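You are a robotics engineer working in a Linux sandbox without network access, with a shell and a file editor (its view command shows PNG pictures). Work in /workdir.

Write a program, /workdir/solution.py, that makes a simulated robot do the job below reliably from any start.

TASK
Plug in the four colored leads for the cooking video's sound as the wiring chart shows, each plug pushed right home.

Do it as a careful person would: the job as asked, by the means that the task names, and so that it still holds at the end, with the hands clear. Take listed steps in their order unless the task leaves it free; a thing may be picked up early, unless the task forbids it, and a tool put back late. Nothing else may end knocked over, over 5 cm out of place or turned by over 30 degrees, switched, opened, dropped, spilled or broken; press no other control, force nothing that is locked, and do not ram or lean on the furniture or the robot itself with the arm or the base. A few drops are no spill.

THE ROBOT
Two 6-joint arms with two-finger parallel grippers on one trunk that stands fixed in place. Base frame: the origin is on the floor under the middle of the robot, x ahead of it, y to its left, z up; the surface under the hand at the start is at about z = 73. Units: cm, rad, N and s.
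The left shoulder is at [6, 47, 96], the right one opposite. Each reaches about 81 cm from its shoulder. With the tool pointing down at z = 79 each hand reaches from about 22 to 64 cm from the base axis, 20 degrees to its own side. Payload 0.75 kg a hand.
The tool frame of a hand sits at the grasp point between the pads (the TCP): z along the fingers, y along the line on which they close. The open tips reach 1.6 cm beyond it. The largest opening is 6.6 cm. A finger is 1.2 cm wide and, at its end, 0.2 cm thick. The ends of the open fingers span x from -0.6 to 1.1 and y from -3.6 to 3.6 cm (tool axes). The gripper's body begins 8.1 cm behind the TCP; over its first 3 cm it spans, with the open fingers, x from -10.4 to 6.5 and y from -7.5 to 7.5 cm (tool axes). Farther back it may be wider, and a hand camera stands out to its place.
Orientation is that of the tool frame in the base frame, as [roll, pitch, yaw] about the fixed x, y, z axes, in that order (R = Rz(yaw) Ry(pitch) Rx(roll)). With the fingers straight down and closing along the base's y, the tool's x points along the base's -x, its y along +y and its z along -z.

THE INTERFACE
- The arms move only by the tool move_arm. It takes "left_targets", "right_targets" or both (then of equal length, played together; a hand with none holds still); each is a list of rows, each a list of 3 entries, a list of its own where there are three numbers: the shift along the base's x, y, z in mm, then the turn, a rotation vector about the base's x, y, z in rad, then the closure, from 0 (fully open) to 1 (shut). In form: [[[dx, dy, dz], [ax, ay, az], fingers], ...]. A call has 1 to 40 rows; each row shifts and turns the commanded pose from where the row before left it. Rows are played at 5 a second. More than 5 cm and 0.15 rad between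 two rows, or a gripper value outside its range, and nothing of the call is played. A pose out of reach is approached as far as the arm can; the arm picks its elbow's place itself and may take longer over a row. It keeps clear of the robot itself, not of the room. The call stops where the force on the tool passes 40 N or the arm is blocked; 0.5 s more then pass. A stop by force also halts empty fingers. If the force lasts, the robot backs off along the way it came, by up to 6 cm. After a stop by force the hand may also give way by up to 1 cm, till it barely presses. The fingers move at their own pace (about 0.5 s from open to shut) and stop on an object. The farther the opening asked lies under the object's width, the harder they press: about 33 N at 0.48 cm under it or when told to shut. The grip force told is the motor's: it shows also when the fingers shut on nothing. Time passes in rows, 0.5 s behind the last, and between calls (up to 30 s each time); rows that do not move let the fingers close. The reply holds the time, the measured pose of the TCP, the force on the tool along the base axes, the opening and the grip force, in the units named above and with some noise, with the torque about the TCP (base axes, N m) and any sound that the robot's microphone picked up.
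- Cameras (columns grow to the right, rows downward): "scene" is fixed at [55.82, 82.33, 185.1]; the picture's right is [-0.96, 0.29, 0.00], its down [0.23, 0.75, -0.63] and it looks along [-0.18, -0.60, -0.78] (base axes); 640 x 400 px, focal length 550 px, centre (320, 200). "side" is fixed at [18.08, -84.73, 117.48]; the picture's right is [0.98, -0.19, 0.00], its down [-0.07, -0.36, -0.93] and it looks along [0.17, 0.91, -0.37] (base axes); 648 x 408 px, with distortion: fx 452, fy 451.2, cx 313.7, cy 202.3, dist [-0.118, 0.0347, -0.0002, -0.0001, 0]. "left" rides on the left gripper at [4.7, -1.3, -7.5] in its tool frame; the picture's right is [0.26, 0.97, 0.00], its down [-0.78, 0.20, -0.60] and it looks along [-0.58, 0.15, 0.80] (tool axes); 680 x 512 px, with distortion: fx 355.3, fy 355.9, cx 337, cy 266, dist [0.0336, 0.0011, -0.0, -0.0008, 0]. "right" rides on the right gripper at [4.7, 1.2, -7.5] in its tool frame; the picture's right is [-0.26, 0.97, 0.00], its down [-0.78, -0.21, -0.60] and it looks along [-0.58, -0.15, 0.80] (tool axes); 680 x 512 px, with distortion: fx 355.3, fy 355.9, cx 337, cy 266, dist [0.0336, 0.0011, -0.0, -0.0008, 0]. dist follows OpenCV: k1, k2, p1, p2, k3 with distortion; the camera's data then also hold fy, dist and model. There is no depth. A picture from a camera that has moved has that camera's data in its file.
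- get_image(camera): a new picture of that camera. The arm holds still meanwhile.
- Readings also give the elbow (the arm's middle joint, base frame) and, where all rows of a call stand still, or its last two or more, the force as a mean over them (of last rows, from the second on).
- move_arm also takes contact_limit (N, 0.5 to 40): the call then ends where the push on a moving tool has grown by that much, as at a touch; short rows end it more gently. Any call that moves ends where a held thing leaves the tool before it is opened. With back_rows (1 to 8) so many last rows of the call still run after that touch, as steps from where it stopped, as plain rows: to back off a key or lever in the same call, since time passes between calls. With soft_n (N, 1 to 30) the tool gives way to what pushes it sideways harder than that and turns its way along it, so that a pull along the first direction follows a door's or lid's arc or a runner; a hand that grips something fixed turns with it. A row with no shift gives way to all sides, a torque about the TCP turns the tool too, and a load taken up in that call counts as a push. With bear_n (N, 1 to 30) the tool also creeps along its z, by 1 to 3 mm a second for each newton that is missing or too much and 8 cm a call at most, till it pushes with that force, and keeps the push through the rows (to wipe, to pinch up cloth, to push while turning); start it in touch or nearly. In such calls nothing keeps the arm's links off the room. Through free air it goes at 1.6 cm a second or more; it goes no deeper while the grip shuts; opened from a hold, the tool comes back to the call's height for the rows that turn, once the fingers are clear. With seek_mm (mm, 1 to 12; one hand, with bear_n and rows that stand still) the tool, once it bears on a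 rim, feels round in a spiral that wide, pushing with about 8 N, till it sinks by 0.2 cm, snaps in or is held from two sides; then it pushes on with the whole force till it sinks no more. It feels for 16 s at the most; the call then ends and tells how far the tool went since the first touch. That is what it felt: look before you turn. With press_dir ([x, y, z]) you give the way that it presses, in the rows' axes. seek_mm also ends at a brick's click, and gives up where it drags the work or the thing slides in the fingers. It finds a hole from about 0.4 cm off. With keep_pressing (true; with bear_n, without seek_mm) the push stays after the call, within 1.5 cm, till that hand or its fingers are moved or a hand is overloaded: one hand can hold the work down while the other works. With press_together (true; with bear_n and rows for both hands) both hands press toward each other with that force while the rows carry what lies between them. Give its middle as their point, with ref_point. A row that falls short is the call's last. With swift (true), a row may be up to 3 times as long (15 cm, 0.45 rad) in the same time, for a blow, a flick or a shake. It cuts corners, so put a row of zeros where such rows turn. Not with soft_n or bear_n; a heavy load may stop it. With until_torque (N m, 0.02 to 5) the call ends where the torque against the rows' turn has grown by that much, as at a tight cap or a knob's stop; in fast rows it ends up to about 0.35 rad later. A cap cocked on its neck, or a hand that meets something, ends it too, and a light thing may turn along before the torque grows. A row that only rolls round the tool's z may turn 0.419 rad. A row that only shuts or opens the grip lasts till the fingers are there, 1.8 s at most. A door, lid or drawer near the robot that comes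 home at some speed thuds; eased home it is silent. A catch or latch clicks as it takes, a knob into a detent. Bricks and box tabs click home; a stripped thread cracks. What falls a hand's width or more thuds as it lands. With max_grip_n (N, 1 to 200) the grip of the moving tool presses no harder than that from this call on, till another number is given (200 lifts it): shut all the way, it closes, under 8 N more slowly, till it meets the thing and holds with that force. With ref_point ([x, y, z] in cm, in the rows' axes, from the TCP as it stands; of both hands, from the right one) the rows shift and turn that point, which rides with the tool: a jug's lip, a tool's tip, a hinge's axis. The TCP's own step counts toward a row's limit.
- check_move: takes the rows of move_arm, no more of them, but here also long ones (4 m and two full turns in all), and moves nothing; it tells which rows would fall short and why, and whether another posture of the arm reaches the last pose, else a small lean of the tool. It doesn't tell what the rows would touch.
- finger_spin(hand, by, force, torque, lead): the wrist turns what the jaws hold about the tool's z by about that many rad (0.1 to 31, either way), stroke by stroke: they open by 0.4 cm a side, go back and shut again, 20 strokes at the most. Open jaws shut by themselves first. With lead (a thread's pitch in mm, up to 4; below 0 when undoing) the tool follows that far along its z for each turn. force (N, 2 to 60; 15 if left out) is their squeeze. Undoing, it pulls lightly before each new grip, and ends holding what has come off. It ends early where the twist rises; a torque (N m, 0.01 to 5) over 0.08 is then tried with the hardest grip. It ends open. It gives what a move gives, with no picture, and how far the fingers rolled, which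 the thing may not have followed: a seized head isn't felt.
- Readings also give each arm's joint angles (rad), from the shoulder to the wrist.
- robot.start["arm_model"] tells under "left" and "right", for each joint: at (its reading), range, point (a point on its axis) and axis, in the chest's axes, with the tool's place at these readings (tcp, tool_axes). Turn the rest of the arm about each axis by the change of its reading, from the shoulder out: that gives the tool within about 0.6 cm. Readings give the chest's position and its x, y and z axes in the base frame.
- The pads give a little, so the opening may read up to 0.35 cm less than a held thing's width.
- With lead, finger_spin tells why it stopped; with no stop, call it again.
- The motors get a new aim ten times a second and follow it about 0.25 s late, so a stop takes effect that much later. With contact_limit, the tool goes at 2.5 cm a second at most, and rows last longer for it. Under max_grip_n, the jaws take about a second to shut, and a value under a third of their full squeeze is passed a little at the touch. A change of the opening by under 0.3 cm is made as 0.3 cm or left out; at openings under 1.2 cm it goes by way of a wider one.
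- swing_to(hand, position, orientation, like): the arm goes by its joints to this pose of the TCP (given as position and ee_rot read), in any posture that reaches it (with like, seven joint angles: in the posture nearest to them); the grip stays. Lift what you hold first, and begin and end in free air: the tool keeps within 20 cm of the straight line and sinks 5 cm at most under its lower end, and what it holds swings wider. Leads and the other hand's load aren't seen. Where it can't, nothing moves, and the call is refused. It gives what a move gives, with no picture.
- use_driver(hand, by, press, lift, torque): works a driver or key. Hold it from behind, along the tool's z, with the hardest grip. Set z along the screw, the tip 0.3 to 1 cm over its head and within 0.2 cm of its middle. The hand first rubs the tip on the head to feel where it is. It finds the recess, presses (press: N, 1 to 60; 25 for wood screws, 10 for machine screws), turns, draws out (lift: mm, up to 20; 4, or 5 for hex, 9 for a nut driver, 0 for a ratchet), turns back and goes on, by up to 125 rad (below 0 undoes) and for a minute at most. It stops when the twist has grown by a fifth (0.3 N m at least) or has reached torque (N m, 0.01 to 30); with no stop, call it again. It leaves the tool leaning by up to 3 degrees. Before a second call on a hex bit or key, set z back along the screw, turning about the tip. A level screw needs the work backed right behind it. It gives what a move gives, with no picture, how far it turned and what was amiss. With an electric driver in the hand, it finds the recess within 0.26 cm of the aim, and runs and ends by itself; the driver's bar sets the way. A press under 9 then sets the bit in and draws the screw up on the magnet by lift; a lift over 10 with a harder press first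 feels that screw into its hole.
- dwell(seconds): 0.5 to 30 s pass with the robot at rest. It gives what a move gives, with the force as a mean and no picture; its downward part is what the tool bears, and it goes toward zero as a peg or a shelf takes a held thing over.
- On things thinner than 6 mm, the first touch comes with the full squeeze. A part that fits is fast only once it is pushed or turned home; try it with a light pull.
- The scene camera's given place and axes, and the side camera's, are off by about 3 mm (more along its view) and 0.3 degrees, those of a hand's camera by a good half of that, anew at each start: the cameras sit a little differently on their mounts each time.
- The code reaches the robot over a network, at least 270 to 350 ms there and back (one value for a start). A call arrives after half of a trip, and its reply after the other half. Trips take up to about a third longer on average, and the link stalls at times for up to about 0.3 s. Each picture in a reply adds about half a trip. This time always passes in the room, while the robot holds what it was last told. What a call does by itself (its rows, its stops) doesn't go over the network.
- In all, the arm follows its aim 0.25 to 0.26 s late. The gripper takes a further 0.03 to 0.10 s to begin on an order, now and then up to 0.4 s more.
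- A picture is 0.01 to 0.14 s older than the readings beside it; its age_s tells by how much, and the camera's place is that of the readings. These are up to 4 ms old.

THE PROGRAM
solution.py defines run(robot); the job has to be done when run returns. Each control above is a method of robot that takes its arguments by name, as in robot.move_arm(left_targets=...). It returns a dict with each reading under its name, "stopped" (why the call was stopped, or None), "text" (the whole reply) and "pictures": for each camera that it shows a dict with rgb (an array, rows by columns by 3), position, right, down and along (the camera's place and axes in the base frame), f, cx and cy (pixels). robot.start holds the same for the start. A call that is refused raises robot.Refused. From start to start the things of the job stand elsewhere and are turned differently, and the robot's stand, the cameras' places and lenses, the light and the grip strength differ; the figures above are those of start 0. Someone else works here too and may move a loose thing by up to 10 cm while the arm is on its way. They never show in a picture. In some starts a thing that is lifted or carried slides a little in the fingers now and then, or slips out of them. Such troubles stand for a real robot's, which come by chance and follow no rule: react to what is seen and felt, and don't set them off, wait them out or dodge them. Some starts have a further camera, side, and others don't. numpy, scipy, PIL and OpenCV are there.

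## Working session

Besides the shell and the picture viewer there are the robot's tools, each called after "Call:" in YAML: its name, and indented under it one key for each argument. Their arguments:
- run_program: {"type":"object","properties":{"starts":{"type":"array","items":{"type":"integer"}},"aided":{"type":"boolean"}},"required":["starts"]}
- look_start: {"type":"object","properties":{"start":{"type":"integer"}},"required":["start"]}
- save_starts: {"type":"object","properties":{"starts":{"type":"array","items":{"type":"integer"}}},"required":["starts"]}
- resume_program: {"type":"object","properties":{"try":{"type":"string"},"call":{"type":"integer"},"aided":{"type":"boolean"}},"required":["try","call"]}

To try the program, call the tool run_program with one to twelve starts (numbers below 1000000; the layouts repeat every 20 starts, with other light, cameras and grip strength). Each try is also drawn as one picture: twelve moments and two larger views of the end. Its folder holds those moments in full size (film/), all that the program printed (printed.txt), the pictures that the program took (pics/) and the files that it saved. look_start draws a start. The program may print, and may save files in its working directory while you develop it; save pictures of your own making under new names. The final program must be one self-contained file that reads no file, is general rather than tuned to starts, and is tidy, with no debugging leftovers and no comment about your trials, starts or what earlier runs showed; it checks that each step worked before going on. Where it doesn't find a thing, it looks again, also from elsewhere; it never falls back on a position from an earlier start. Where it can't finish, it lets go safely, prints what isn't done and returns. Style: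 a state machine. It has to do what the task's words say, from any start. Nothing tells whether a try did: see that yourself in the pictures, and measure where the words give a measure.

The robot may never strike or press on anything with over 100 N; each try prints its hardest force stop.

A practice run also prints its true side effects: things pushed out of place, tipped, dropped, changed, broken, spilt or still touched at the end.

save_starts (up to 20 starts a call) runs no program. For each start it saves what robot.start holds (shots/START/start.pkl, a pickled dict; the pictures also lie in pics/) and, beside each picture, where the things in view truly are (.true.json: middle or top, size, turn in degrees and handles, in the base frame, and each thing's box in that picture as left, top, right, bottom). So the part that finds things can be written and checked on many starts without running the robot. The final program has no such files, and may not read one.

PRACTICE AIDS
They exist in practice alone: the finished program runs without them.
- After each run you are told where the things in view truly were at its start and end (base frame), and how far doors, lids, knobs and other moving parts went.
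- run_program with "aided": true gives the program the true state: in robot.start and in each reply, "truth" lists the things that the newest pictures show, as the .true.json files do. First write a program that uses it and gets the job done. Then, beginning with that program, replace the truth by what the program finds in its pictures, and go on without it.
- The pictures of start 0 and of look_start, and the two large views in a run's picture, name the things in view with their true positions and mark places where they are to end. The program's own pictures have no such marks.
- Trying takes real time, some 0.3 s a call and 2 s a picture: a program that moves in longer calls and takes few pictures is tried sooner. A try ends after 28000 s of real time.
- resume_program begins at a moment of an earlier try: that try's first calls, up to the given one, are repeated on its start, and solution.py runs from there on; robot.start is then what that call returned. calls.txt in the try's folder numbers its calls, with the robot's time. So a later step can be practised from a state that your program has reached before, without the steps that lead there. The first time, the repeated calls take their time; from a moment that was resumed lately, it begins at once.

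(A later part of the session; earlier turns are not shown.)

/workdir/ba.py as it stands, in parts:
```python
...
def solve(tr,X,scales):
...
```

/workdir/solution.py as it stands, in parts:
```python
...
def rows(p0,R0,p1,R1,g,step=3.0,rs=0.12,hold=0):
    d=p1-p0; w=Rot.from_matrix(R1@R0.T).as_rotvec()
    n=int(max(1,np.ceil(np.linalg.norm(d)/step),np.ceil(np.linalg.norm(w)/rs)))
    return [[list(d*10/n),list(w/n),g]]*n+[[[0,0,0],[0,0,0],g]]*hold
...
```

```bash
cd /workdir; cat > g5.py <<'E'
from geo import *
from scipy.optimize import least_squares
np.set_printoptions(suppress=True,linewidth=200,precision=3)
st=pickle.load(open('runs/003_start0/log.pkl','rb'))[0]
res=pickle.load(open('plugs0.pkl','rb')); PP=pickle.load(open('rings0.pkl','rb'))
A=[];B=[]
for col,p,t in res:
    yaw=np.radians(t['yaw']+90); pin={'red':3,'blue':3,'green':1.4,'yellow':1.0}[col]
    b=np.array(t['centre'])-np.array([np.cos(yaw),np.sin(yaw),0])*(pin/2-.5); b[2]=73+t['size'][0]/2
    A.append(p[:3]);B.append(b)
A=np.array(A);B=np.array(B)
def S(p,X): return p[6]*Rot.from_rotvec(p[:3]).apply(X-[50,0,76])+[50,0,76]+p[3:6]
def f(p):
    r=S(p,PP)
    return np.r_[(S(p,A)-B).ravel(),3*(r[:,0]-r[:,0].mean()),3*(r[:,2]-r[:,2].mean())]
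p=least_squares(f,[0,0,0,0,0,0,1],loss='soft_l1',f_scale=.05).x
print(p,np.degrees(p[:3])); print(S(p,A)-B); r=S(p,PP); print(r, r[:,1]-r[7,1])
Ct=S(p,C); Rt=Rot.from_rotvec(p[:3]).as_matrix()@R
pickle.dump((Ct,Rt),open('true0.pkl','wb'))
J=[0,1,3,4,5,6]
def fk(m,q):
    Rm=np.eye(3);t=np.zeros(3);ax=[];pt=[]
    for j,qq in zip(J,q):
        a=np.array(m['axis'][j]);a/=np.linalg.norm(a);o=np.array(m['point'][j])+[0,0,96]
        ax.append(Rm@a);pt.append(Rm@o+t)
        Q=Rot.from_rotvec(a*(qq-m['at'][j])).as_matrix()
        t=Rm@(o-Q@o)+t;Rm=Rm@Q
    return Rm@(np.array(m['tcp'])+[0,0,96])+t,Rm@np.array(m['tool_axes']).T,np.array(ax),np.array(pt)
for h in ('left','right'):
    m=st['arm_model'][h]; rows=[]
    e=[];mount=[]
    for i,v in enumerate(views):
        if v['h']!=h or i in (21,3,13): continue
        l=v['l'];q=np.array(l[h+'_joint angles'])[J]
        tp,tR,ax,pt=fk(m,q); P=np.array(l[h+'_position']);Q=Rot.from_euler('xyz',l[h+'_ee_rot']).as_matrix()
        e.append(np.r_[P-tp,np.degrees(Rot.from_matrix(Q@tR.T).as_rotvec())])
        mount.append(np.r_[Q.T@(v['c']-P),Rot.from_matrix(Q.T@v['R']).as_rotvec()])
        rows.append((i,q,ax,pt,v['c'],v['R'],P))
    print('fk err',np.mean(e,0),np.std(e,0)); print('mount',np.mean(mount,0),np.std(mount,0))
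    for name in ('off','off+mount','off+mount+sag','off+mount+base','all'):
      M=[];y=[]
      for i,q,ax,pt,c,Rc,P in rows:
        Jc=np.r_[np.cross(ax,c-pt).T,ax.T]
        cols=[Jc]
        if 'mount' in name or name=='all': cols.append(np.block([[Rc,np.zeros((3,3))],[np.zeros((3,3)),Rc*.02]]))
        if 'sag' in name or name=='all':
            g=np.array([0,0,-1.]); wr=(pt[4]+P)/2
            masses=[((pt[1]+pt[2])/2,.8,2),((pt[2]+pt[4])/2,.7,4),(wr,.9,6)]
            tau=np.array([sum(mm*ax[j]@np.cross(cc-pt[j],g) for cc,mm,k in masses if j<k) for j in range(6)])/10
            cols.append((Jc*tau)[:,1:5])
        if 'base' in name or name=='all':
            cols.append(np.r_[np.c_[np.eye(3),np.cross(np.eye(3),c-pt[1]).T],np.c_[np.zeros((3,3)),np.eye(3)]])
        M.append(np.concatenate(cols,1)); y.append(np.r_[Ct[i]-c,Rot.from_matrix(Rt[i]@Rc.T).as_rotvec()])
      M=np.array(M);y=np.array(y);W=np.array([1,1,1,20,20,20.])
      Mw=(M*W[:,None]).reshape(-1,M.shape[2]);x=np.linalg.solve(Mw.T@Mw+1e-2*np.eye(M.shape[2]),Mw.T@(y*W).ravel())
      rr=(y-M@x)*[1,1,1,57.3,57.3,57.3]
      print(h,name,'rms',np.sqrt((rr**2).mean(0)),'\n   ',np.degrees(x[:6]),x[6:])
    print(np.c_[y*[1,1,1,57.3,57.3,57.3],rr])
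E
time python3 g5.py
```

```text
[ 0.004  0.016 -0.002 -0.176 -0.187 -0.3    1.01 ] [ 0.243  0.89  -0.123]
[[-0.011 -0.106  0.109]
 [-0.047  0.043 -0.062]
 [ 0.026  0.039 -0.02 ]
 [-0.041 -0.037 -0.017]
 [ 0.011 -0.011  0.024]
 [ 0.015  0.053  0.019]
 [ 0.051 -0.006 -0.047]
 [-0.007 -0.009  0.026]]
[[ 52.683 -29.655  77.726]
 [ 52.699 -20.081  77.72 ]
 [ 52.693 -15.296  77.717]
 [ 52.69   -6.004  77.713]
 [ 52.727  -1.011  77.686]
 [ 52.715   3.991  77.708]
 [ 52.705   8.997  77.723]
 [ 52.713  13.992  77.711]
 [ 52.685  23.965  77.727]
 [ 52.693  34.883  77.72 ]] [-43.646 -34.073 -29.288 -19.996 -15.003 -10.001  -4.995   0.      9.973  20.892]
fk err [-0.005 -0.011  0.013 -0.019  0.004  0.004] [0.028 0.024 0.033 0.055 0.057 0.068]
mount [ 4.771 -1.198 -7.549 -0.544 -0.418  1.265] [0.022 0.015 0.022 0.001 0.001 0.001]
left off rms [0.08  0.047 0.106 0.187 0.232 0.14 ] 
    [-0.366  0.082 -0.282  0.975  0.614  1.675] []
left off+mount rms [0.043 0.039 0.056 0.055 0.07  0.048] 
    [-0.38  -0.369 -0.039  1.326  0.864  1.384] [-0.091 -0.212  0.201 -0.217 -0.159 -0.093]
left off+mount+sag rms [0.034 0.039 0.045 0.072 0.083 0.035] 
    [-0.451  0.167 -0.431  1.367  0.87   1.263] [-0.104 -0.167  0.128 -0.313 -0.238 -0.144 -0.001  0.002  0.006  0.   ]
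left off+mount+base rms [0.029 0.034 0.044 0.043 0.062 0.034] 
    [-0.132 -0.416  0.089  1.386  0.975  1.41 ] [-0.143  0.063 -0.011 -0.069 -0.093 -0.034  0.141  0.032 -0.554 -0.003 -0.005  0.002]
left all rms [0.029 0.033 0.044 0.047 0.06  0.033] 
    [-0.139 -0.401 -0.006  1.368  0.975  1.415] [-0.144  0.07  -0.042 -0.028 -0.093 -0.034 -0.     0.001 -0.001 -0.003  0.147  0.029 -0.582 -0.003 -0.006  0.002]
[[-0.019 -0.058  0.228 -0.599  1.168  1.944 -0.009 -0.036  0.059 -0.001  0.064  0.061]
 [-0.054 -0.035  0.134 -0.788  1.025  2.046 -0.014  0.037  0.032 -0.066 -0.003 -0.013]
 [-0.054 -0.058 -0.019 -1.024  0.89   2.087  0.026  0.068 -0.057 -0.123 -0.066 -0.044]
 [-0.076 -0.233 -0.063 -1.204  0.734  2.56  -0.01  -0.052  0.041  0.053 -0.031  0.058]
 [ 0.036 -0.088 -0.109 -1.074  0.721  2.528  0.052  0.029 -0.052 -0.065 -0.082 -0.036]
 [ 0.091 -0.064 -0.004 -0.813  0.629  2.541 -0.027 -0.032 -0.021  0.014 -0.043  0.006]
 [ 0.166 -0.047  0.103 -0.788  0.836  2.422  0.026 -0.029  0.016 -0.019  0.051  0.042]
 [ 0.256 -0.001  0.061 -1.043  0.455  2.712 -0.012  0.006  0.001 -0.019  0.01   0.028]
 [ 0.279  0.012  0.018 -1.005  0.21   2.82  -0.017  0.017  0.002 -0.007  0.025 -0.018]
 [ 0.311 -0.017 -0.014 -1.026 -0.019  2.928 -0.002 -0.012  0.006 -0.01   0.007  0.001]
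 [ 0.381 -0.037 -0.08  -0.991 -0.282  2.983  0.048 -0.028 -0.025  0.043 -0.031 -0.009]
 [ 0.407 -0.034 -0.086 -1.043 -0.514  3.019  0.05  -0.02   0.002  0.003 -0.027 -0.016]
 [ 0.265 -0.043  0.115 -1.071 -0.056  3.019 -0.071 -0.038  0.102  0.027  0.145  0.04 ]
 [ 0.301  0.021  0.053 -1.088  0.056  2.918 -0.016  0.03   0.008  0.022  0.021  0.016]
 [ 0.284 -0.015  0.077 -1.083  0.294  2.807 -0.006  0.001 -0.002  0.037  0.023  0.017]
 [ 0.258 -0.01   0.124 -1.144  0.492  2.679 -0.011  0.019  0.008 -0.008 -0.002  0.038]
 [ 0.136 -0.011  0.036 -0.865  0.768  2.727  0.007  0.043  0.007  0.055  0.023 -0.009]
 [ 0.304  0.055 -0.072 -0.815 -0.029  2.683  0.004  0.03  -0.115  0.051 -0.151 -0.057]
 [ 0.035 -0.131 -0.099 -0.979  0.703  2.722 -0.017 -0.033 -0.018  0.071  0.021 -0.021]]
fk err [-0.002 -0.004 -0.008 -0.017  0.011  0.008] [0.029 0.027 0.036 0.066 0.054 0.06 ]
mount [ 4.708  1.199 -7.588 -0.448 -0.582  1.759] [0.019 0.027 0.034 0.001 0.001 0.001]
right off rms [0.113 0.14  0.144 0.363 0.5   0.258] 
    [-0.876 -1.332  1.437  4.328 -1.513 -1.484] []
right off+mount rms [0.063 0.084 0.048 0.137 0.094 0.09 ] 
    [-1.084 -1.107  0.566  4.832 -1.18  -2.125] [-0.335 -0.353 -0.132 -0.337  0.094  0.062]
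right off+mount+sag rms [0.05  0.082 0.048 0.148 0.092 0.066] 
    [-1.169 -0.738  0.156  4.796 -1.115 -2.274] [-0.281 -0.315 -0.194 -0.457  0.235  0.158 -0.001  0.002  0.014  0.004]
right off+mount+base rms [0.017 0.017 0.027 0.043 0.036 0.038] 
    [-0.76  -0.564 -0.447  4.591 -0.838 -2.639] [-0.043 -0.04  -0.166 -0.157  0.016  0.007 -0.72  -0.288 -0.487  0.005  0.002 -0.013]
right all rms [0.017 0.018 0.027 0.039 0.031 0.033] 
    [-0.74  -0.77  -0.278  4.631 -0.839 -2.609] [-0.049 -0.03  -0.145 -0.176 -0.014 -0.017  0.    -0.001 -0.004  0.003 -0.707 -0.289 -0.512  0.005  0.003 -0.013]
[[-0.635 -0.139  0.355  4.753  0.949 -0.344 -0.002  0.013 -0.05   0.084 -0.069  0.023]
 [-0.602 -0.212  0.515  4.523  1.763 -0.119 -0.012  0.024 -0.031  0.03  -0.033  0.014]
 [-0.543 -0.345  0.694  4.342  2.403  0.293 -0.019 -0.012  0.008  0.047 -0.025 -0.009]
 [-0.409 -0.486  0.825  4.098  2.926  1.004  0.025 -0.02   0.006  0.029  0.032 -0.069]
 [-0.487 -0.296  0.556  3.06   3.249 -0.075 -0.025  0.009 -0.006  0.03   0.013 -0.067]
 [-0.494 -0.234  0.461  3.143  2.78  -0.786  0.021  0.     0.021  0.004 -0.025  0.005]
 [-0.48  -0.24   0.381  3.404  1.673 -1.328  0.012 -0.02   0.066 -0.002  0.056  0.029]
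 [-0.474 -0.158  0.191  3.574  0.775 -1.575  0.031  0.027 -0.015  0.013 -0.018  0.003]
 [-0.481 -0.419 -0.02   2.     1.543 -2.54   0.03   0.029 -0.01  -0.062  0.014  0.014]
 [-0.487 -0.433  0.079  1.972  2.003 -2.361 -0.002 -0.007  0.034 -0.024  0.017  0.032]
 [-0.439 -0.391  0.098  1.961  2.416 -2.112  0.007  0.023 -0.019 -0.026  0.02  -0.012]
 [-0.385 -0.431  0.187  1.956  2.779 -1.71   0.013 -0.03  -0.008 -0.018 -0.012  0.013]
 [-0.355 -0.398  0.27   1.913  3.179 -1.222  0.004 -0.01  -0.006 -0.041 -0.012 -0.049]
 [-0.292 -0.437  0.295  2.364  2.861 -1.012 -0.016  0.006 -0.023 -0.001 -0.001 -0.065]
 [-0.307 -0.442  0.267  2.367  2.465 -1.628 -0.004  0.007  0.025  0.006  0.02  -0.042]
 [-0.346 -0.492  0.176  2.329  2.011 -2.029 -0.011 -0.018  0.004 -0.005  0.003 -0.023]
 [-0.376 -0.532  0.092  2.303  1.588 -2.295 -0.014 -0.026 -0.02  -0.009  0.022  0.004]
 [-0.377 -0.534  0.018  2.164  1.122 -2.504  0.013  0.009 -0.031 -0.086  0.012  0.036]
 [-0.556 -0.272  0.171  2.588  2.632 -1.834  0.003  0.013  0.05   0.003  0.018  0.032]
 [-0.213 -0.384  0.166  2.754  0.116 -2.566 -0.024  0.006  0.017 -0.012 -0.008 -0.008]
 [-0.495 -0.288  0.273  2.602  3.395 -0.954 -0.019 -0.003  0.005  0.072 -0.072  0.028]
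 [-0.214 -0.389  0.272  2.716  1.28  -2.04  -0.018 -0.023 -0.022 -0.047 -0.036 -0.009]]
real	0m1.736s
user	0m1.620s
sys	0m0.258s
```

```bash
cd /workdir; cat > kin.py <<'E'
import numpy as np
from scipy.spatial.transform import Rotation as Rot
np.set_printoptions(suppress=True,linewidth=200,precision=3)
J=[0,1,3,4,5,6]
def fk(m,q):
    Rm=np.eye(3);t=np.zeros(3);ax=[];pt=[]
    for j,qq in zip(J,q):
        a=np.array(m['axis'][j]);a/=np.linalg.norm(a);o=np.array(m['point'][j])+[0,0,96]
        ax.append(Rm@a);pt.append(Rm@o+t)
        Q=Rot.from_rotvec(a*(qq-m['at'][j])).as_matrix()
        t=Rm@(o-Q@o)+t;Rm=Rm@Q
    return Rm@(np.array(m['tcp'])+[0,0,96])+t,Rm@np.array(m['tool_axes']).T,np.array(ax),np.array(pt)
def jac(m,q):
    p,R,ax,pt=fk(m,q); return np.r_[np.cross(ax,p-pt).T,ax.T]
def ik(m,P,Q,q):
    q=q.copy()
    for _ in range(20):
        p,R,ax,pt=fk(m,q); e=np.r_[P-p,Rot.from_matrix(Q@R.T).as_rotvec()]
        q+=np.clip(np.linalg.solve(np.r_[np.cross(ax,p-pt).T,ax.T],e),-.3,.3)
    return q
E
cat > f1.py <<'E'
from kin import *
import pickle,sys
for run in ('runs/003_start0','runs/003_start1'):
  log=pickle.load(open(run+'/log.pkl','rb'))
  for h in ('left',) if run[-1]=='1' else ('left','right'):
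    m=log[0]['arm_model'][h]; prev=None
    for l in log[1:]:
        if h not in l['pictures']: continue
        q=np.array(l[h+'_joint angles'])[J]; qc=ik(m,*l['cmd'],q)
        tau=jac(m,q).T@np.r_[np.array(l[h+'_wrist_force'])/100,l[h+'_ft_torque']]
        if prev is not None: print(h[0],'dq',np.round(q-prev,2),'lag',np.round((qc-q)*1000).astype(int),'tau',np.round(tau,2))
        prev=q
E
python3 f1.py
```

```text
l dq [-0.11 -0.2   0.33  0.   -0.13 -0.1 ] lag [ -1  -7 -12  -4   6  -1] tau [ 0.33 -0.27 -2.21  0.13 -1.46  0.1 ]
l dq [-0.14 -0.19  0.25  0.01 -0.07 -0.14] lag [ 3 -2 -5 -8 -1  6] tau [ 0.61 -0.22 -1.92  0.23 -1.15  0.06]
l dq [-0.18 -0.15  0.18  0.02 -0.04 -0.19] lag [  6   0  -3 -12  -3  11] tau [ 0.11  0.14 -1.85  0.07 -1.22  0.08]
l dq [ 0.02 -0.01  0.28 -0.16 -0.53 -0.02] lag [ 19  22   6 -36 -19  48] tau [-0.25 -0.61 -0.37 -0.14  0.05 -0.04]
l dq [ 0.2   0.14 -0.15 -0.09  0.06  0.26] lag [ 13  22 -31 -18  10  29] tau [-0.27 -0.15  1.45 -0.05  0.95 -0.1 ]
l dq [ 0.19  0.23 -0.34 -0.1   0.26  0.54] lag [  0  17 -28   0   8   9] tau [-0.59  0.23  2.06  0.1   1.27 -0.04]
l dq [ 0.1   0.21 -0.34  0.02  0.16  0.04] lag [ -2  12 -31   6  11   1] tau [-0.16  0.91  2.32  0.18  1.3  -0.09]
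l dq [ 0.07  0.1   0.11 -0.4  -0.26  0.25] lag [  1  11 -14   7   6  -6] tau [-0.11 -1.53 -1.24 -0.39 -0.13 -0.04]
l dq [-0.05 -0.12  0.27 -0.09 -0.12  0.08] lag [ -6  -6 -17   5   7  -1] tau [ 0.14  0.75 -1.22 -0.22 -0.84 -0.02]
l dq [-0.08 -0.12  0.22 -0.12 -0.11  0.08] lag [ -4  -4 -12   7   7   1] tau [ 0.42  0.63 -1.5  -0.25 -0.86 -0.02]
l dq [-0.11 -0.11  0.19 -0.15 -0.1   0.08] lag [  0  -2 -10   9   9   0] tau [ 0.72  0.31 -1.61 -0.25 -0.8  -0.03]
l dq [-0.13 -0.1   0.17 -0.19 -0.1   0.08] lag [ -3   1 -10   7   9   1] tau [ 0.77  0.12 -1.66 -0.28 -0.63 -0.07]
l dq [-0.15  0.15 -0.18 -0.01 -0.08 -0.11] lag [  4  24 -31  14  15 -11] tau [-0.2   0.1   1.68  0.26  0.41  0.05]
l dq [ 0.13  0.08 -0.15  0.2   0.1  -0.1 ] lag [  6  22 -33  17  17 -13] tau [-0.31  0.27  2.02  0.34  0.62  0.05]
l dq [ 0.11  0.1  -0.18  0.15  0.11 -0.08] lag [  0  19 -36  18  15 -21] tau [-0.58 -0.54  1.28  0.2   0.77  0.05]
l dq [ 0.09  0.12 -0.23  0.13  0.12 -0.08] lag [ -6  14 -32  13  12 -16] tau [-0.27 -0.4   1.68  0.3   1.01  0.03]
l dq [ 0.06  0.14 -0.26  0.1   0.13 -0.09] lag [  1  17 -41  11  18 -12] tau [-0.89  0.17  2.04  0.3   1.4   0.07]
l dq [-0.08 -0.3   0.47  0.16 -0.36 -0.51] lag [  0 -12 -10  -1  11   1] tau [ 0.67  1.07 -1.34  0.03 -0.94  0.05]
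l dq [ 0.06  0.06 -0.15 -0.09  0.51  0.85] lag [  3  19 -34  11  10   3] tau [-0.99 -0.26  1.62 -0.05  1.2  -0.13]
l dq [-0.39 -0.34  0.6   0.27 -0.78 -1.29] lag [   7    3   -6 -132   -1  140] tau [ 0.11  1.06 -0.63  0.01 -0.3   0.02]
l dq [ 0.28  0.17 -0.31 -0.36  0.63  1.32] lag [  2  22 -31   9   7   1] tau [-0.89 -0.08  1.38 -0.01  0.91 -0.08]
r dq [ 0.16  0.17 -0.22 -0.01  0.06  0.16] lag [  4  16 -19  -5   5   5] tau [-0.2   0.91  2.68 -0.03  1.42 -0.06]
r dq [ 0.12  0.2  -0.3  -0.01  0.11  0.11] lag [  2  12 -19  -3   5   5] tau [-0.24  0.8   2.38 -0.04  1.43 -0.08]
r dq [ 0.09  0.26 -0.43 -0.    0.17  0.08] lag [ -1  14 -34  -1  19   2] tau [-0.05  1.02  2.99  0.11  2.33 -0.1 ]
r dq [ 0.07  0.01  0.24 -0.29 -0.31  0.36] lag [  3  15 -16   3  13   4] tau [-0.15 -1.17 -0.3  -0.16  0.24 -0.06]
r dq [-0.07 -0.2   0.39 -0.03 -0.18  0.  ] lag [ -8 -10  -5   6   2  -8] tau [ 0.14 -0.04 -2.25 -0.15 -1.48  0.12]
r dq [-0.16 -0.25  0.37  0.07 -0.28 -0.48] lag [-4 -3  2 -7 -2  2] tau [ 0.29  0.15 -1.69 -0.04 -1.04  0.06]
r dq [-0.17 -0.16  0.21  0.05 -0.09 -0.2 ] lag [ -1   5  10 -20 -12  20] tau [ 0.65  0.78 -1.31  0.17 -1.    0.06]
r dq [ 0.15  0.18  0.11 -0.91 -0.18  1.16] lag [  8  26  -4 -15   9  29] tau [-0.05 -1.44 -1.63 -0.32 -0.01 -0.01]
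r dq [ 0.12  0.11 -0.17  0.12  0.1  -0.04] lag [  3  16 -24  19   8 -17] tau [-0.75  0.3   2.03  0.35  0.88  0.02]
r dq [ 0.09  0.11 -0.2   0.12  0.1  -0.07] lag [  3  19 -34  23  13 -23] tau [-0.76  0.33  2.12  0.38  0.99  0.03]
r dq [ 0.07  0.13 -0.24  0.1   0.11 -0.08] lag [  1  18 -42  24  19 -27] tau [-1.05  0.35  2.29  0.4   1.34  0.07]
r dq [ 0.06  0.16 -0.3   0.09  0.14 -0.09] lag [ -2  20 -45  20  18 -24] tau [-0.92  0.32  2.23  0.35  1.52  0.07]
r dq [-0.12  0.15 -0.2   0.04 -0.02 -0.16] lag [ -3  19 -52  19  23 -24] tau [-0.44  0.56  2.59  0.43  1.85  0.01]
r dq [-0.06 -0.14  0.31 -0.09 -0.15  0.08] lag [ -4  -7 -29  17  15 -15] tau [ 0.48  0.65 -2.05 -0.31 -1.5  -0.02]
r dq [-0.07 -0.14  0.25 -0.11 -0.13  0.08] lag [ -4   0 -27  19  12 -19] tau [ 0.97  0.3  -1.97 -0.27 -1.23 -0.03]
r dq [-0.1  -0.11  0.2  -0.12 -0.11  0.07] lag [ -2   1 -15  10   5  -5] tau [ 0.54  0.76 -1.49 -0.22 -0.86 -0.02]
r dq [-0.11 -0.09  0.17 -0.16 -0.11  0.09] lag [ -5   7 -13   4   7   0] tau [ 0.74  0.36 -1.56 -0.2  -0.73 -0.01]
r dq [ 0.23  0.05 -0.24  0.47  0.46  0.1 ] lag [ -8  20 -27  14   3 -14] tau [-0.56 -0.01  1.54  0.26  0.92  0.05]
r dq [-0.24 -0.2   0.36  0.15 -0.66 -1.07] lag [  3   8  -9 -67  11  68] tau [ 0.28  1.09 -1.27  0.03 -0.71  0.06]
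r dq [ 0.38  0.48 -0.88 -0.04  0.91  1.  ] lag [ -4  20 -43  21  18  -9] tau [-1.06  0.41  2.35  0.2   1.69 -0.06]
r dq [-0.15 -0.27  0.52  0.02 -0.69 -0.81] lag [ -2  -3 -15   0  13  -3] tau [ 0.85  0.63 -1.66 -0.03 -1.    0.01]
l dq [-0.08 -0.45  0.88  0.01 -0.4  -0.04] lag [ 17  36 -66  -7   6  14] tau [ 0.22 -0.3  -2.51  0.   -2.02  0.04]
l dq [-0.1  -0.25  0.38  0.01 -0.14 -0.1 ] lag [ 22  45 -53  -9 -11  24] tau [ 0.24 -0.31 -2.44  0.07 -1.59  0.1 ]
l dq [-0.13 -0.18  0.25  0.01 -0.08 -0.13] lag [ 25  35 -26 -12 -23  30] tau [ 0.09  0.18 -1.56  0.05 -1.07  0.07]
l dq [ 0.04 -0.02  0.29 -0.22 -0.49  0.03] lag [ 39  59 -27 -41 -26  72] tau [-0.3  -0.36 -1.26 -0.21 -0.55 -0.02]
l dq [ 0.14  0.17 -0.23 -0.02  0.1   0.13] lag [ 30  62 -58 -31  -4  57] tau [-0.49  0.39  1.94  0.04  1.07 -0.03]
l dq [ 0.14  0.26 -0.42 -0.06  0.29  0.45] lag [  10   74 -100   -5   28   15] tau [-0.56  0.28  1.91  0.    1.29 -0.1 ]
l dq [ 0.07  0.29 -0.52  0.02  0.25 -0.01] lag [  11  109 -181    0   63  -11] tau [-0.83  1.06  2.64  0.11  2.15  0.08]
l dq [ 0.07  0.06  0.16 -0.3  -0.3   0.1 ] lag [   9   93 -140    2   49  -14] tau [-0.13 -0.82 -0.65 -0.19 -0.17 -0.06]
l dq [-0.04 -0.18  0.39 -0.08 -0.17  0.1 ] lag [   6   56 -110    4   34    0] tau [ 0.97  0.18 -2.12 -0.27 -1.6  -0.05]
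l dq [-0.05 -0.15  0.29 -0.09 -0.13  0.08] lag [  8  53 -95   5  29   3] tau [ 0.87  0.49 -1.57 -0.18 -1.15 -0.04]
l dq [-0.07 -0.14  0.23 -0.09 -0.11  0.06] lag [ 15  59 -81  -5  22  25] tau [ 0.63  0.63 -1.44 -0.19 -0.94 -0.04]
l dq [-0.09 -0.11  0.19 -0.11 -0.1   0.06] lag [ 19  51 -58 -17  19  44] tau [ 0.78  0.54 -1.14 -0.12 -0.8  -0.01]
l dq [-0.14  0.13 -0.16  0.01 -0.07 -0.13] lag [ 19  70 -82  -7  25  23] tau [-0.27  0.05  1.47  0.26  0.66  0.04]
l dq [ 0.09  0.11 -0.19  0.12  0.1  -0.06] lag [  23   71 -100   11   37    1] tau [-0.59  0.51  1.87  0.3   0.82  0.04]
l dq [ 0.08  0.12 -0.23  0.1   0.12 -0.07] lag [  16   83 -129   16   44  -13] tau [-0.95 -0.29  1.61  0.2   1.14  0.07]
l dq [ 0.06  0.16 -0.3   0.09  0.15 -0.08] lag [  14   90 -155   14   55  -20] tau [-0.91 -0.02  1.72  0.16  1.33  0.05]
l dq [ 0.05  0.23 -0.45  0.08  0.21 -0.11] lag [  12  143 -274   18  111  -54] tau [-1.08  1.01  2.61  0.28  2.3   0.09]
l dq [-0.05 -0.4   0.7   0.12 -0.45 -0.38] lag [ 12  45 -95  -6  33   7] tau [ 0.35  0.45 -1.61 -0.07 -1.08  0.05]
l dq [ 0.04  0.09 -0.22 -0.1   0.52  0.82] lag [   9   77 -126   13   46   -6] tau [-0.84 -0.21  1.64  0.02  1.41 -0.08]
l dq [-0.29 -0.43  0.78  0.07 -0.82 -0.96] lag [  34   50  -47 -120    0  144] tau [ 0.43  1.21 -1.07 -0.   -0.69  0.01]
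l dq [ 0.2   0.22 -0.39 -0.14  0.63  1.  ] lag [  16   77 -106   11   33   10] tau [-0.79  0.07  1.72  0.03  1.11 -0.14]
```

```bash
cd /workdir; cat > solution.py <<'E'
import numpy as np, pickle, time
from scipy.spatial.transform import Rotation as Rot
np.set_printoptions(suppress=True,linewidth=200,precision=2)
def pose(r,h): return np.array(r[h+'_position']), Rot.from_euler('xyz',r[h+'_ee_rot']).as_matrix()
def toolR(tilt,yaw=0):
    return (Rot.from_euler('z',yaw,degrees=True)*Rot.from_euler('y',-tilt,degrees=True)).as_matrix()@np.diag([-1.,1,-1])
def rows(p0,R0,p1,R1,g,step=3.0,rs=0.12,hold=0):
    d=p1-p0; w=Rot.from_matrix(R1@R0.T).as_rotvec()
    n=int(max(1,np.ceil(np.linalg.norm(d)/step),np.ceil(np.linalg.norm(w)/rs)))
    return [[list(d*10/n),list(w/n),g]]*n+[[[0,0,0],[0,0,0],g]]*hold
def run(robot):
    r=robot.start
    log=[r]
    cmd={h:pose(r,h) for h in ('left','right')}
    def go(h,p,R,g=0.0,hold=0,**k):
        nonlocal r
        p=np.array(p,float)
        rr=rows(*cmd[h],p,R,g,hold=hold)
        q0,_=pose(r,h)
        r=robot.move_arm(**{h+'_targets':rr},**k)
        d=p-cmd[h][0]
        cmd[h]=(p,R)
        q,Q=pose(r,h)
        print(h[0],d,'moved',q-q0,'err',q-p,np.degrees(Rot.from_matrix(Q@R.T).as_rotvec()),r[h+'_wrist_force'],r[h+'_ft_torque'],r['time_s'],r['stopped'])
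        d=dict(r); d['cmd']=(p,R); d['h']=h; log.append(d)
    go('right',[30,-36,102],toolR(10))
    R=toolR(30);p=np.array([44,14,80.])
    go('left',[38,14,86],R)
    go('left',p,R)
    for k in range(3): go('left',p,R,hold=2)
    for ax in (1,2,0):
        for s in [.2]*6+[-.2]*10+[.2]*4:
            p=p+np.eye(3)[ax]*s; go('left',p,R)
    for s in (1,-2,1,.5,-1,.5):
        p=p+np.eye(3)[1]*s; go('left',p,R)
    for s in (1,-2,1,.5,-1,.5):
        p=p+np.eye(3)[2]*s; go('left',p,R)
    pickle.dump(log,open('log.pkl','wb'))
E
```

```text
(no output)
```

Call:
run_program:
  starts: [0]

```text
start 0: the program ran to its end; ended at 88 s after 78 calls; force stops 0; side effects: none; picture: runs/004_start0/film.png
truly, at the start (base frame, cm): red lead middle [24.9, 27.4, 73.1]; red plug middle [36.7, 32.1, 73.7], turned -86.0 degrees; red plug middle [37.2, 24.1, 73.7], turned -86.0 degrees; blue lead middle [29.2, 7.8, 73.4]; blue plug middle [42.0, 14.8, 73.7], turned -77.0 degrees; blue plug middle [40.4, 5.7, 73.8], turned -80.0 degrees; green lead middle [33.5, -5.4, 73.3]; green plug middle [45.5, -6.2, 73.6], turned -112.0 degrees; green plug middle [42.3, -13.5, 73.6], turned -113.0 degrees; yellow lead middle [27.8, -23.8, 73.2]; yellow plug middle [39.0, -27.6, 73.6], turned -128.0 degrees; yellow plug middle [34.1, -33.8, 73.6], turned -128.0 degrees; mixer line knob middle [57.0, 0.9, 81.4], turned to 0.0 degrees (shut 0.0, open 270.0); mixer phones knob middle [57.0, 4.9, 81.4], turned to 0.0 degrees (shut 0.0, open 270.0); second mixer knob middle [57.0, 8.8, 81.4], turned to 0.0 degrees (shut 0.0, open 270.0); first mixer knob middle [57.0, 12.8, 81.4], turned to 0.0 degrees (shut 0.0, open 270.0)
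truly, at the end (base frame, cm): red lead middle [24.9, 27.4, 73.1]; red plug middle [36.7, 32.1, 73.7], turned -86.0 degrees; red plug middle [37.2, 24.1, 73.7], turned -86.0 degrees; blue lead middle [29.2, 7.8, 73.4]; blue plug middle [42.0, 14.8, 73.7], turned -77.0 degrees; blue plug middle [40.4, 5.7, 73.8], turned -80.0 degrees; green lead middle [33.5, -5.4, 73.3]; green plug middle [45.5, -6.2, 73.6], turned -112.0 degrees; green plug middle [42.3, -13.5, 73.6], turned -113.0 degrees; yellow lead middle [27.8, -23.8, 73.2]; yellow plug middle [39.0, -27.6, 73.6], turned -128.0 degrees; yellow plug middle [34.1, -33.8, 73.6], turned -128.0 degrees; first mixer knob middle [57.0, 12.8, 81.4], turned to 0.0 degrees (shut 0.0, open 270.0); second mixer knob middle [57.0, 8.8, 81.4], turned to 0.0 degrees (shut 0.0, open 270.0); mixer phones knob middle [57.0, 4.9, 81.4], turned to 0.0 degrees (shut 0.0, open 270.0); mixer line knob middle [57.0, 0.9, 81.4], turned to 0.0 degrees (shut 0.0, open 270.0)
truly, parts that move: mixer line knob turns from 0 (shut) to 270 (open) degrees: 0 at the start, 0 to 0 on the way, 0 at the end; mixer phones knob turns from 0 (shut) to 270 (open) degrees: 0 at the start, 0 to 0 on the way, 0 at the end; second mixer knob turns from 0 (shut) to 270 (open) degrees: 0 at the start, 0 to 0 on the way, 0 at the end; first mixer knob turns from 0 (shut) to 270 (open) degrees: 0 at the start, 0 to 0 on the way, 0 at the end
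0.05] err [-0.09  0.57 -0.78] [ 0.43  0.61 -0.25] [5.8, -3.9, -2.2] [0.05, 0.01, -0.07] 68.6 None
l [-0.2  0.   0. ] moved [-0.37  0.05 -0.04] err [-0.26  0.62 -0.82] [ 0.53  0.6  -0.19] [4.9, -4.1, -3.9] [0.07, 0.02, 0.02] 69.6 None
l [-0.2  0.   0. ] moved [-0.25  0.04 -0.04] err [-0.31  0.66 -0.86] [ 0.63  0.6  -0.25] [5.1, -3.8, -2.6] [0.03, 0.04, 0.02] 70.7 None
l [0.2 0.  0. ] moved [-0.02  0.    0.01] err [-0.53  0.66 -0.85] [ 0.53  0.6  -0.31] [3.8, -3.2, -3.9] [0.06, -0.01, -0.01] 71.7 None
l [0.2 0.  0. ] moved [-0.03 -0.03  0.01] err [-0.76  0.63 -0.84] [ 0.53  0.83 -0.31] [-1.6, 1.6, -2.3] [-0.03, -0.08, 0.01] 72.8 None
l [0.2 0.  0. ] moved [ 0.17 -0.08  0.12] err [-0.79  0.55 -0.72] [ 0.43  0.72 -0.48] [-2.5, 0.8, -1.4] [-0.03, -0.03, 0.04] 73.8 None
l [0.2 0.  0. ] moved [ 0.28 -0.09  0.21] err [-0.71  0.46 -0.51] [ 0.28  0.49 -0.56] [-2.9, 2.3, 0.0] [-0.05, -0.03, 0.04] 74.9 None
l [0. 1. 0.] moved [ 0.26  0.84 -0.35] err [-0.45  0.3  -0.86] [ 0.43  0.66 -0.42] [4.0, -4.7, -3.6] [0.06, 0.03, 0.05] 75.9 None
l [ 0. -2.  0.] moved [ 0.09 -1.61  0.77] err [-0.36  0.69 -0.09] [-0.23  0.09 -0.17] [-4.6, 5.9, 0.6] [-0.04, -0.05, 0.05] 76.9 None
l [0. 1. 0.] moved [-0.03  0.47 -0.4 ] err [-0.39  0.16 -0.49] [-0.02  0.32 -0.5 ] [2.3, -3.3, -1.8] [-0.02, 0.03, 0.09] 78.0 None
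l [0.  0.5 0. ] moved [-0.07  0.62 -0.29] err [-0.46  0.28 -0.78] [ 0.33  0.61 -0.42] [4.1, -5.4, -3.5] [0.0, 0.03, 0.08] 79.0 None
l [ 0. -1.  0.] moved [ 0.12 -0.56  0.45] err [-0.34  0.72 -0.33] [ 0.08  0.32 -0.16] [-3.9, 3.6, 0.6] [-0.04, -0.05, -0.03] 80.0 None
l [0.  0.5 0. ] moved [ 0.01 -0.12  0.03] err [-0.33  0.1  -0.3 ] [-0.18  0.21 -0.42] [1.5, -3.3, 0.4] [0.07, 0.03, 0.09] 81.2 None
l [0. 0. 1.] moved [-0.15  0.16  0.39] err [-0.48  0.26 -0.91] [ 0.18  0.49 -0.39] [4.0, -4.5, -4.0] [-0.03, -0.06, 0.0] 82.2 None
l [ 0.  0. -2.] moved [ 0.23 -0.26 -0.69] err [-0.25  0.    0.4 ] [-0.53 -0.19 -0.74] [-0.5, -2.1, 2.4] [0.06, 0.06, 0.02] 83.3 None
l [0. 0. 1.] moved [-0.21  0.27 -0.21] err [-0.46  0.27 -0.81] [ 0.08  0.44 -0.33] [3.2, -5.2, -3.5] [-0.08, -0.05, 0.0] 84.3 None
l [0.  0.  0.5] moved [-0.08  0.08  0.33] err [-0.54  0.35 -0.98] [ 0.33  0.61 -0.31] [2.2, -3.4, -4.4] [-0.09, -0.06, 0.0] 85.3 None
l [ 0.  0. -1.] moved [ 0.2  -0.2   0.06] err [-0.34  0.15  0.08] [-0.38 -0.14 -0.48] [1.9, -2.0, 1.7] [0.07, 0.02, -0.01] 86.4 None
l [0.  0.  0.5] moved [-0.1   0.11 -0.06] err [-0.44  0.26 -0.48] [-0.18  0.21 -0.19] [0.9, -1.1, -1.3] [-0.07, -0.03, 0.01] 87.5 None
```

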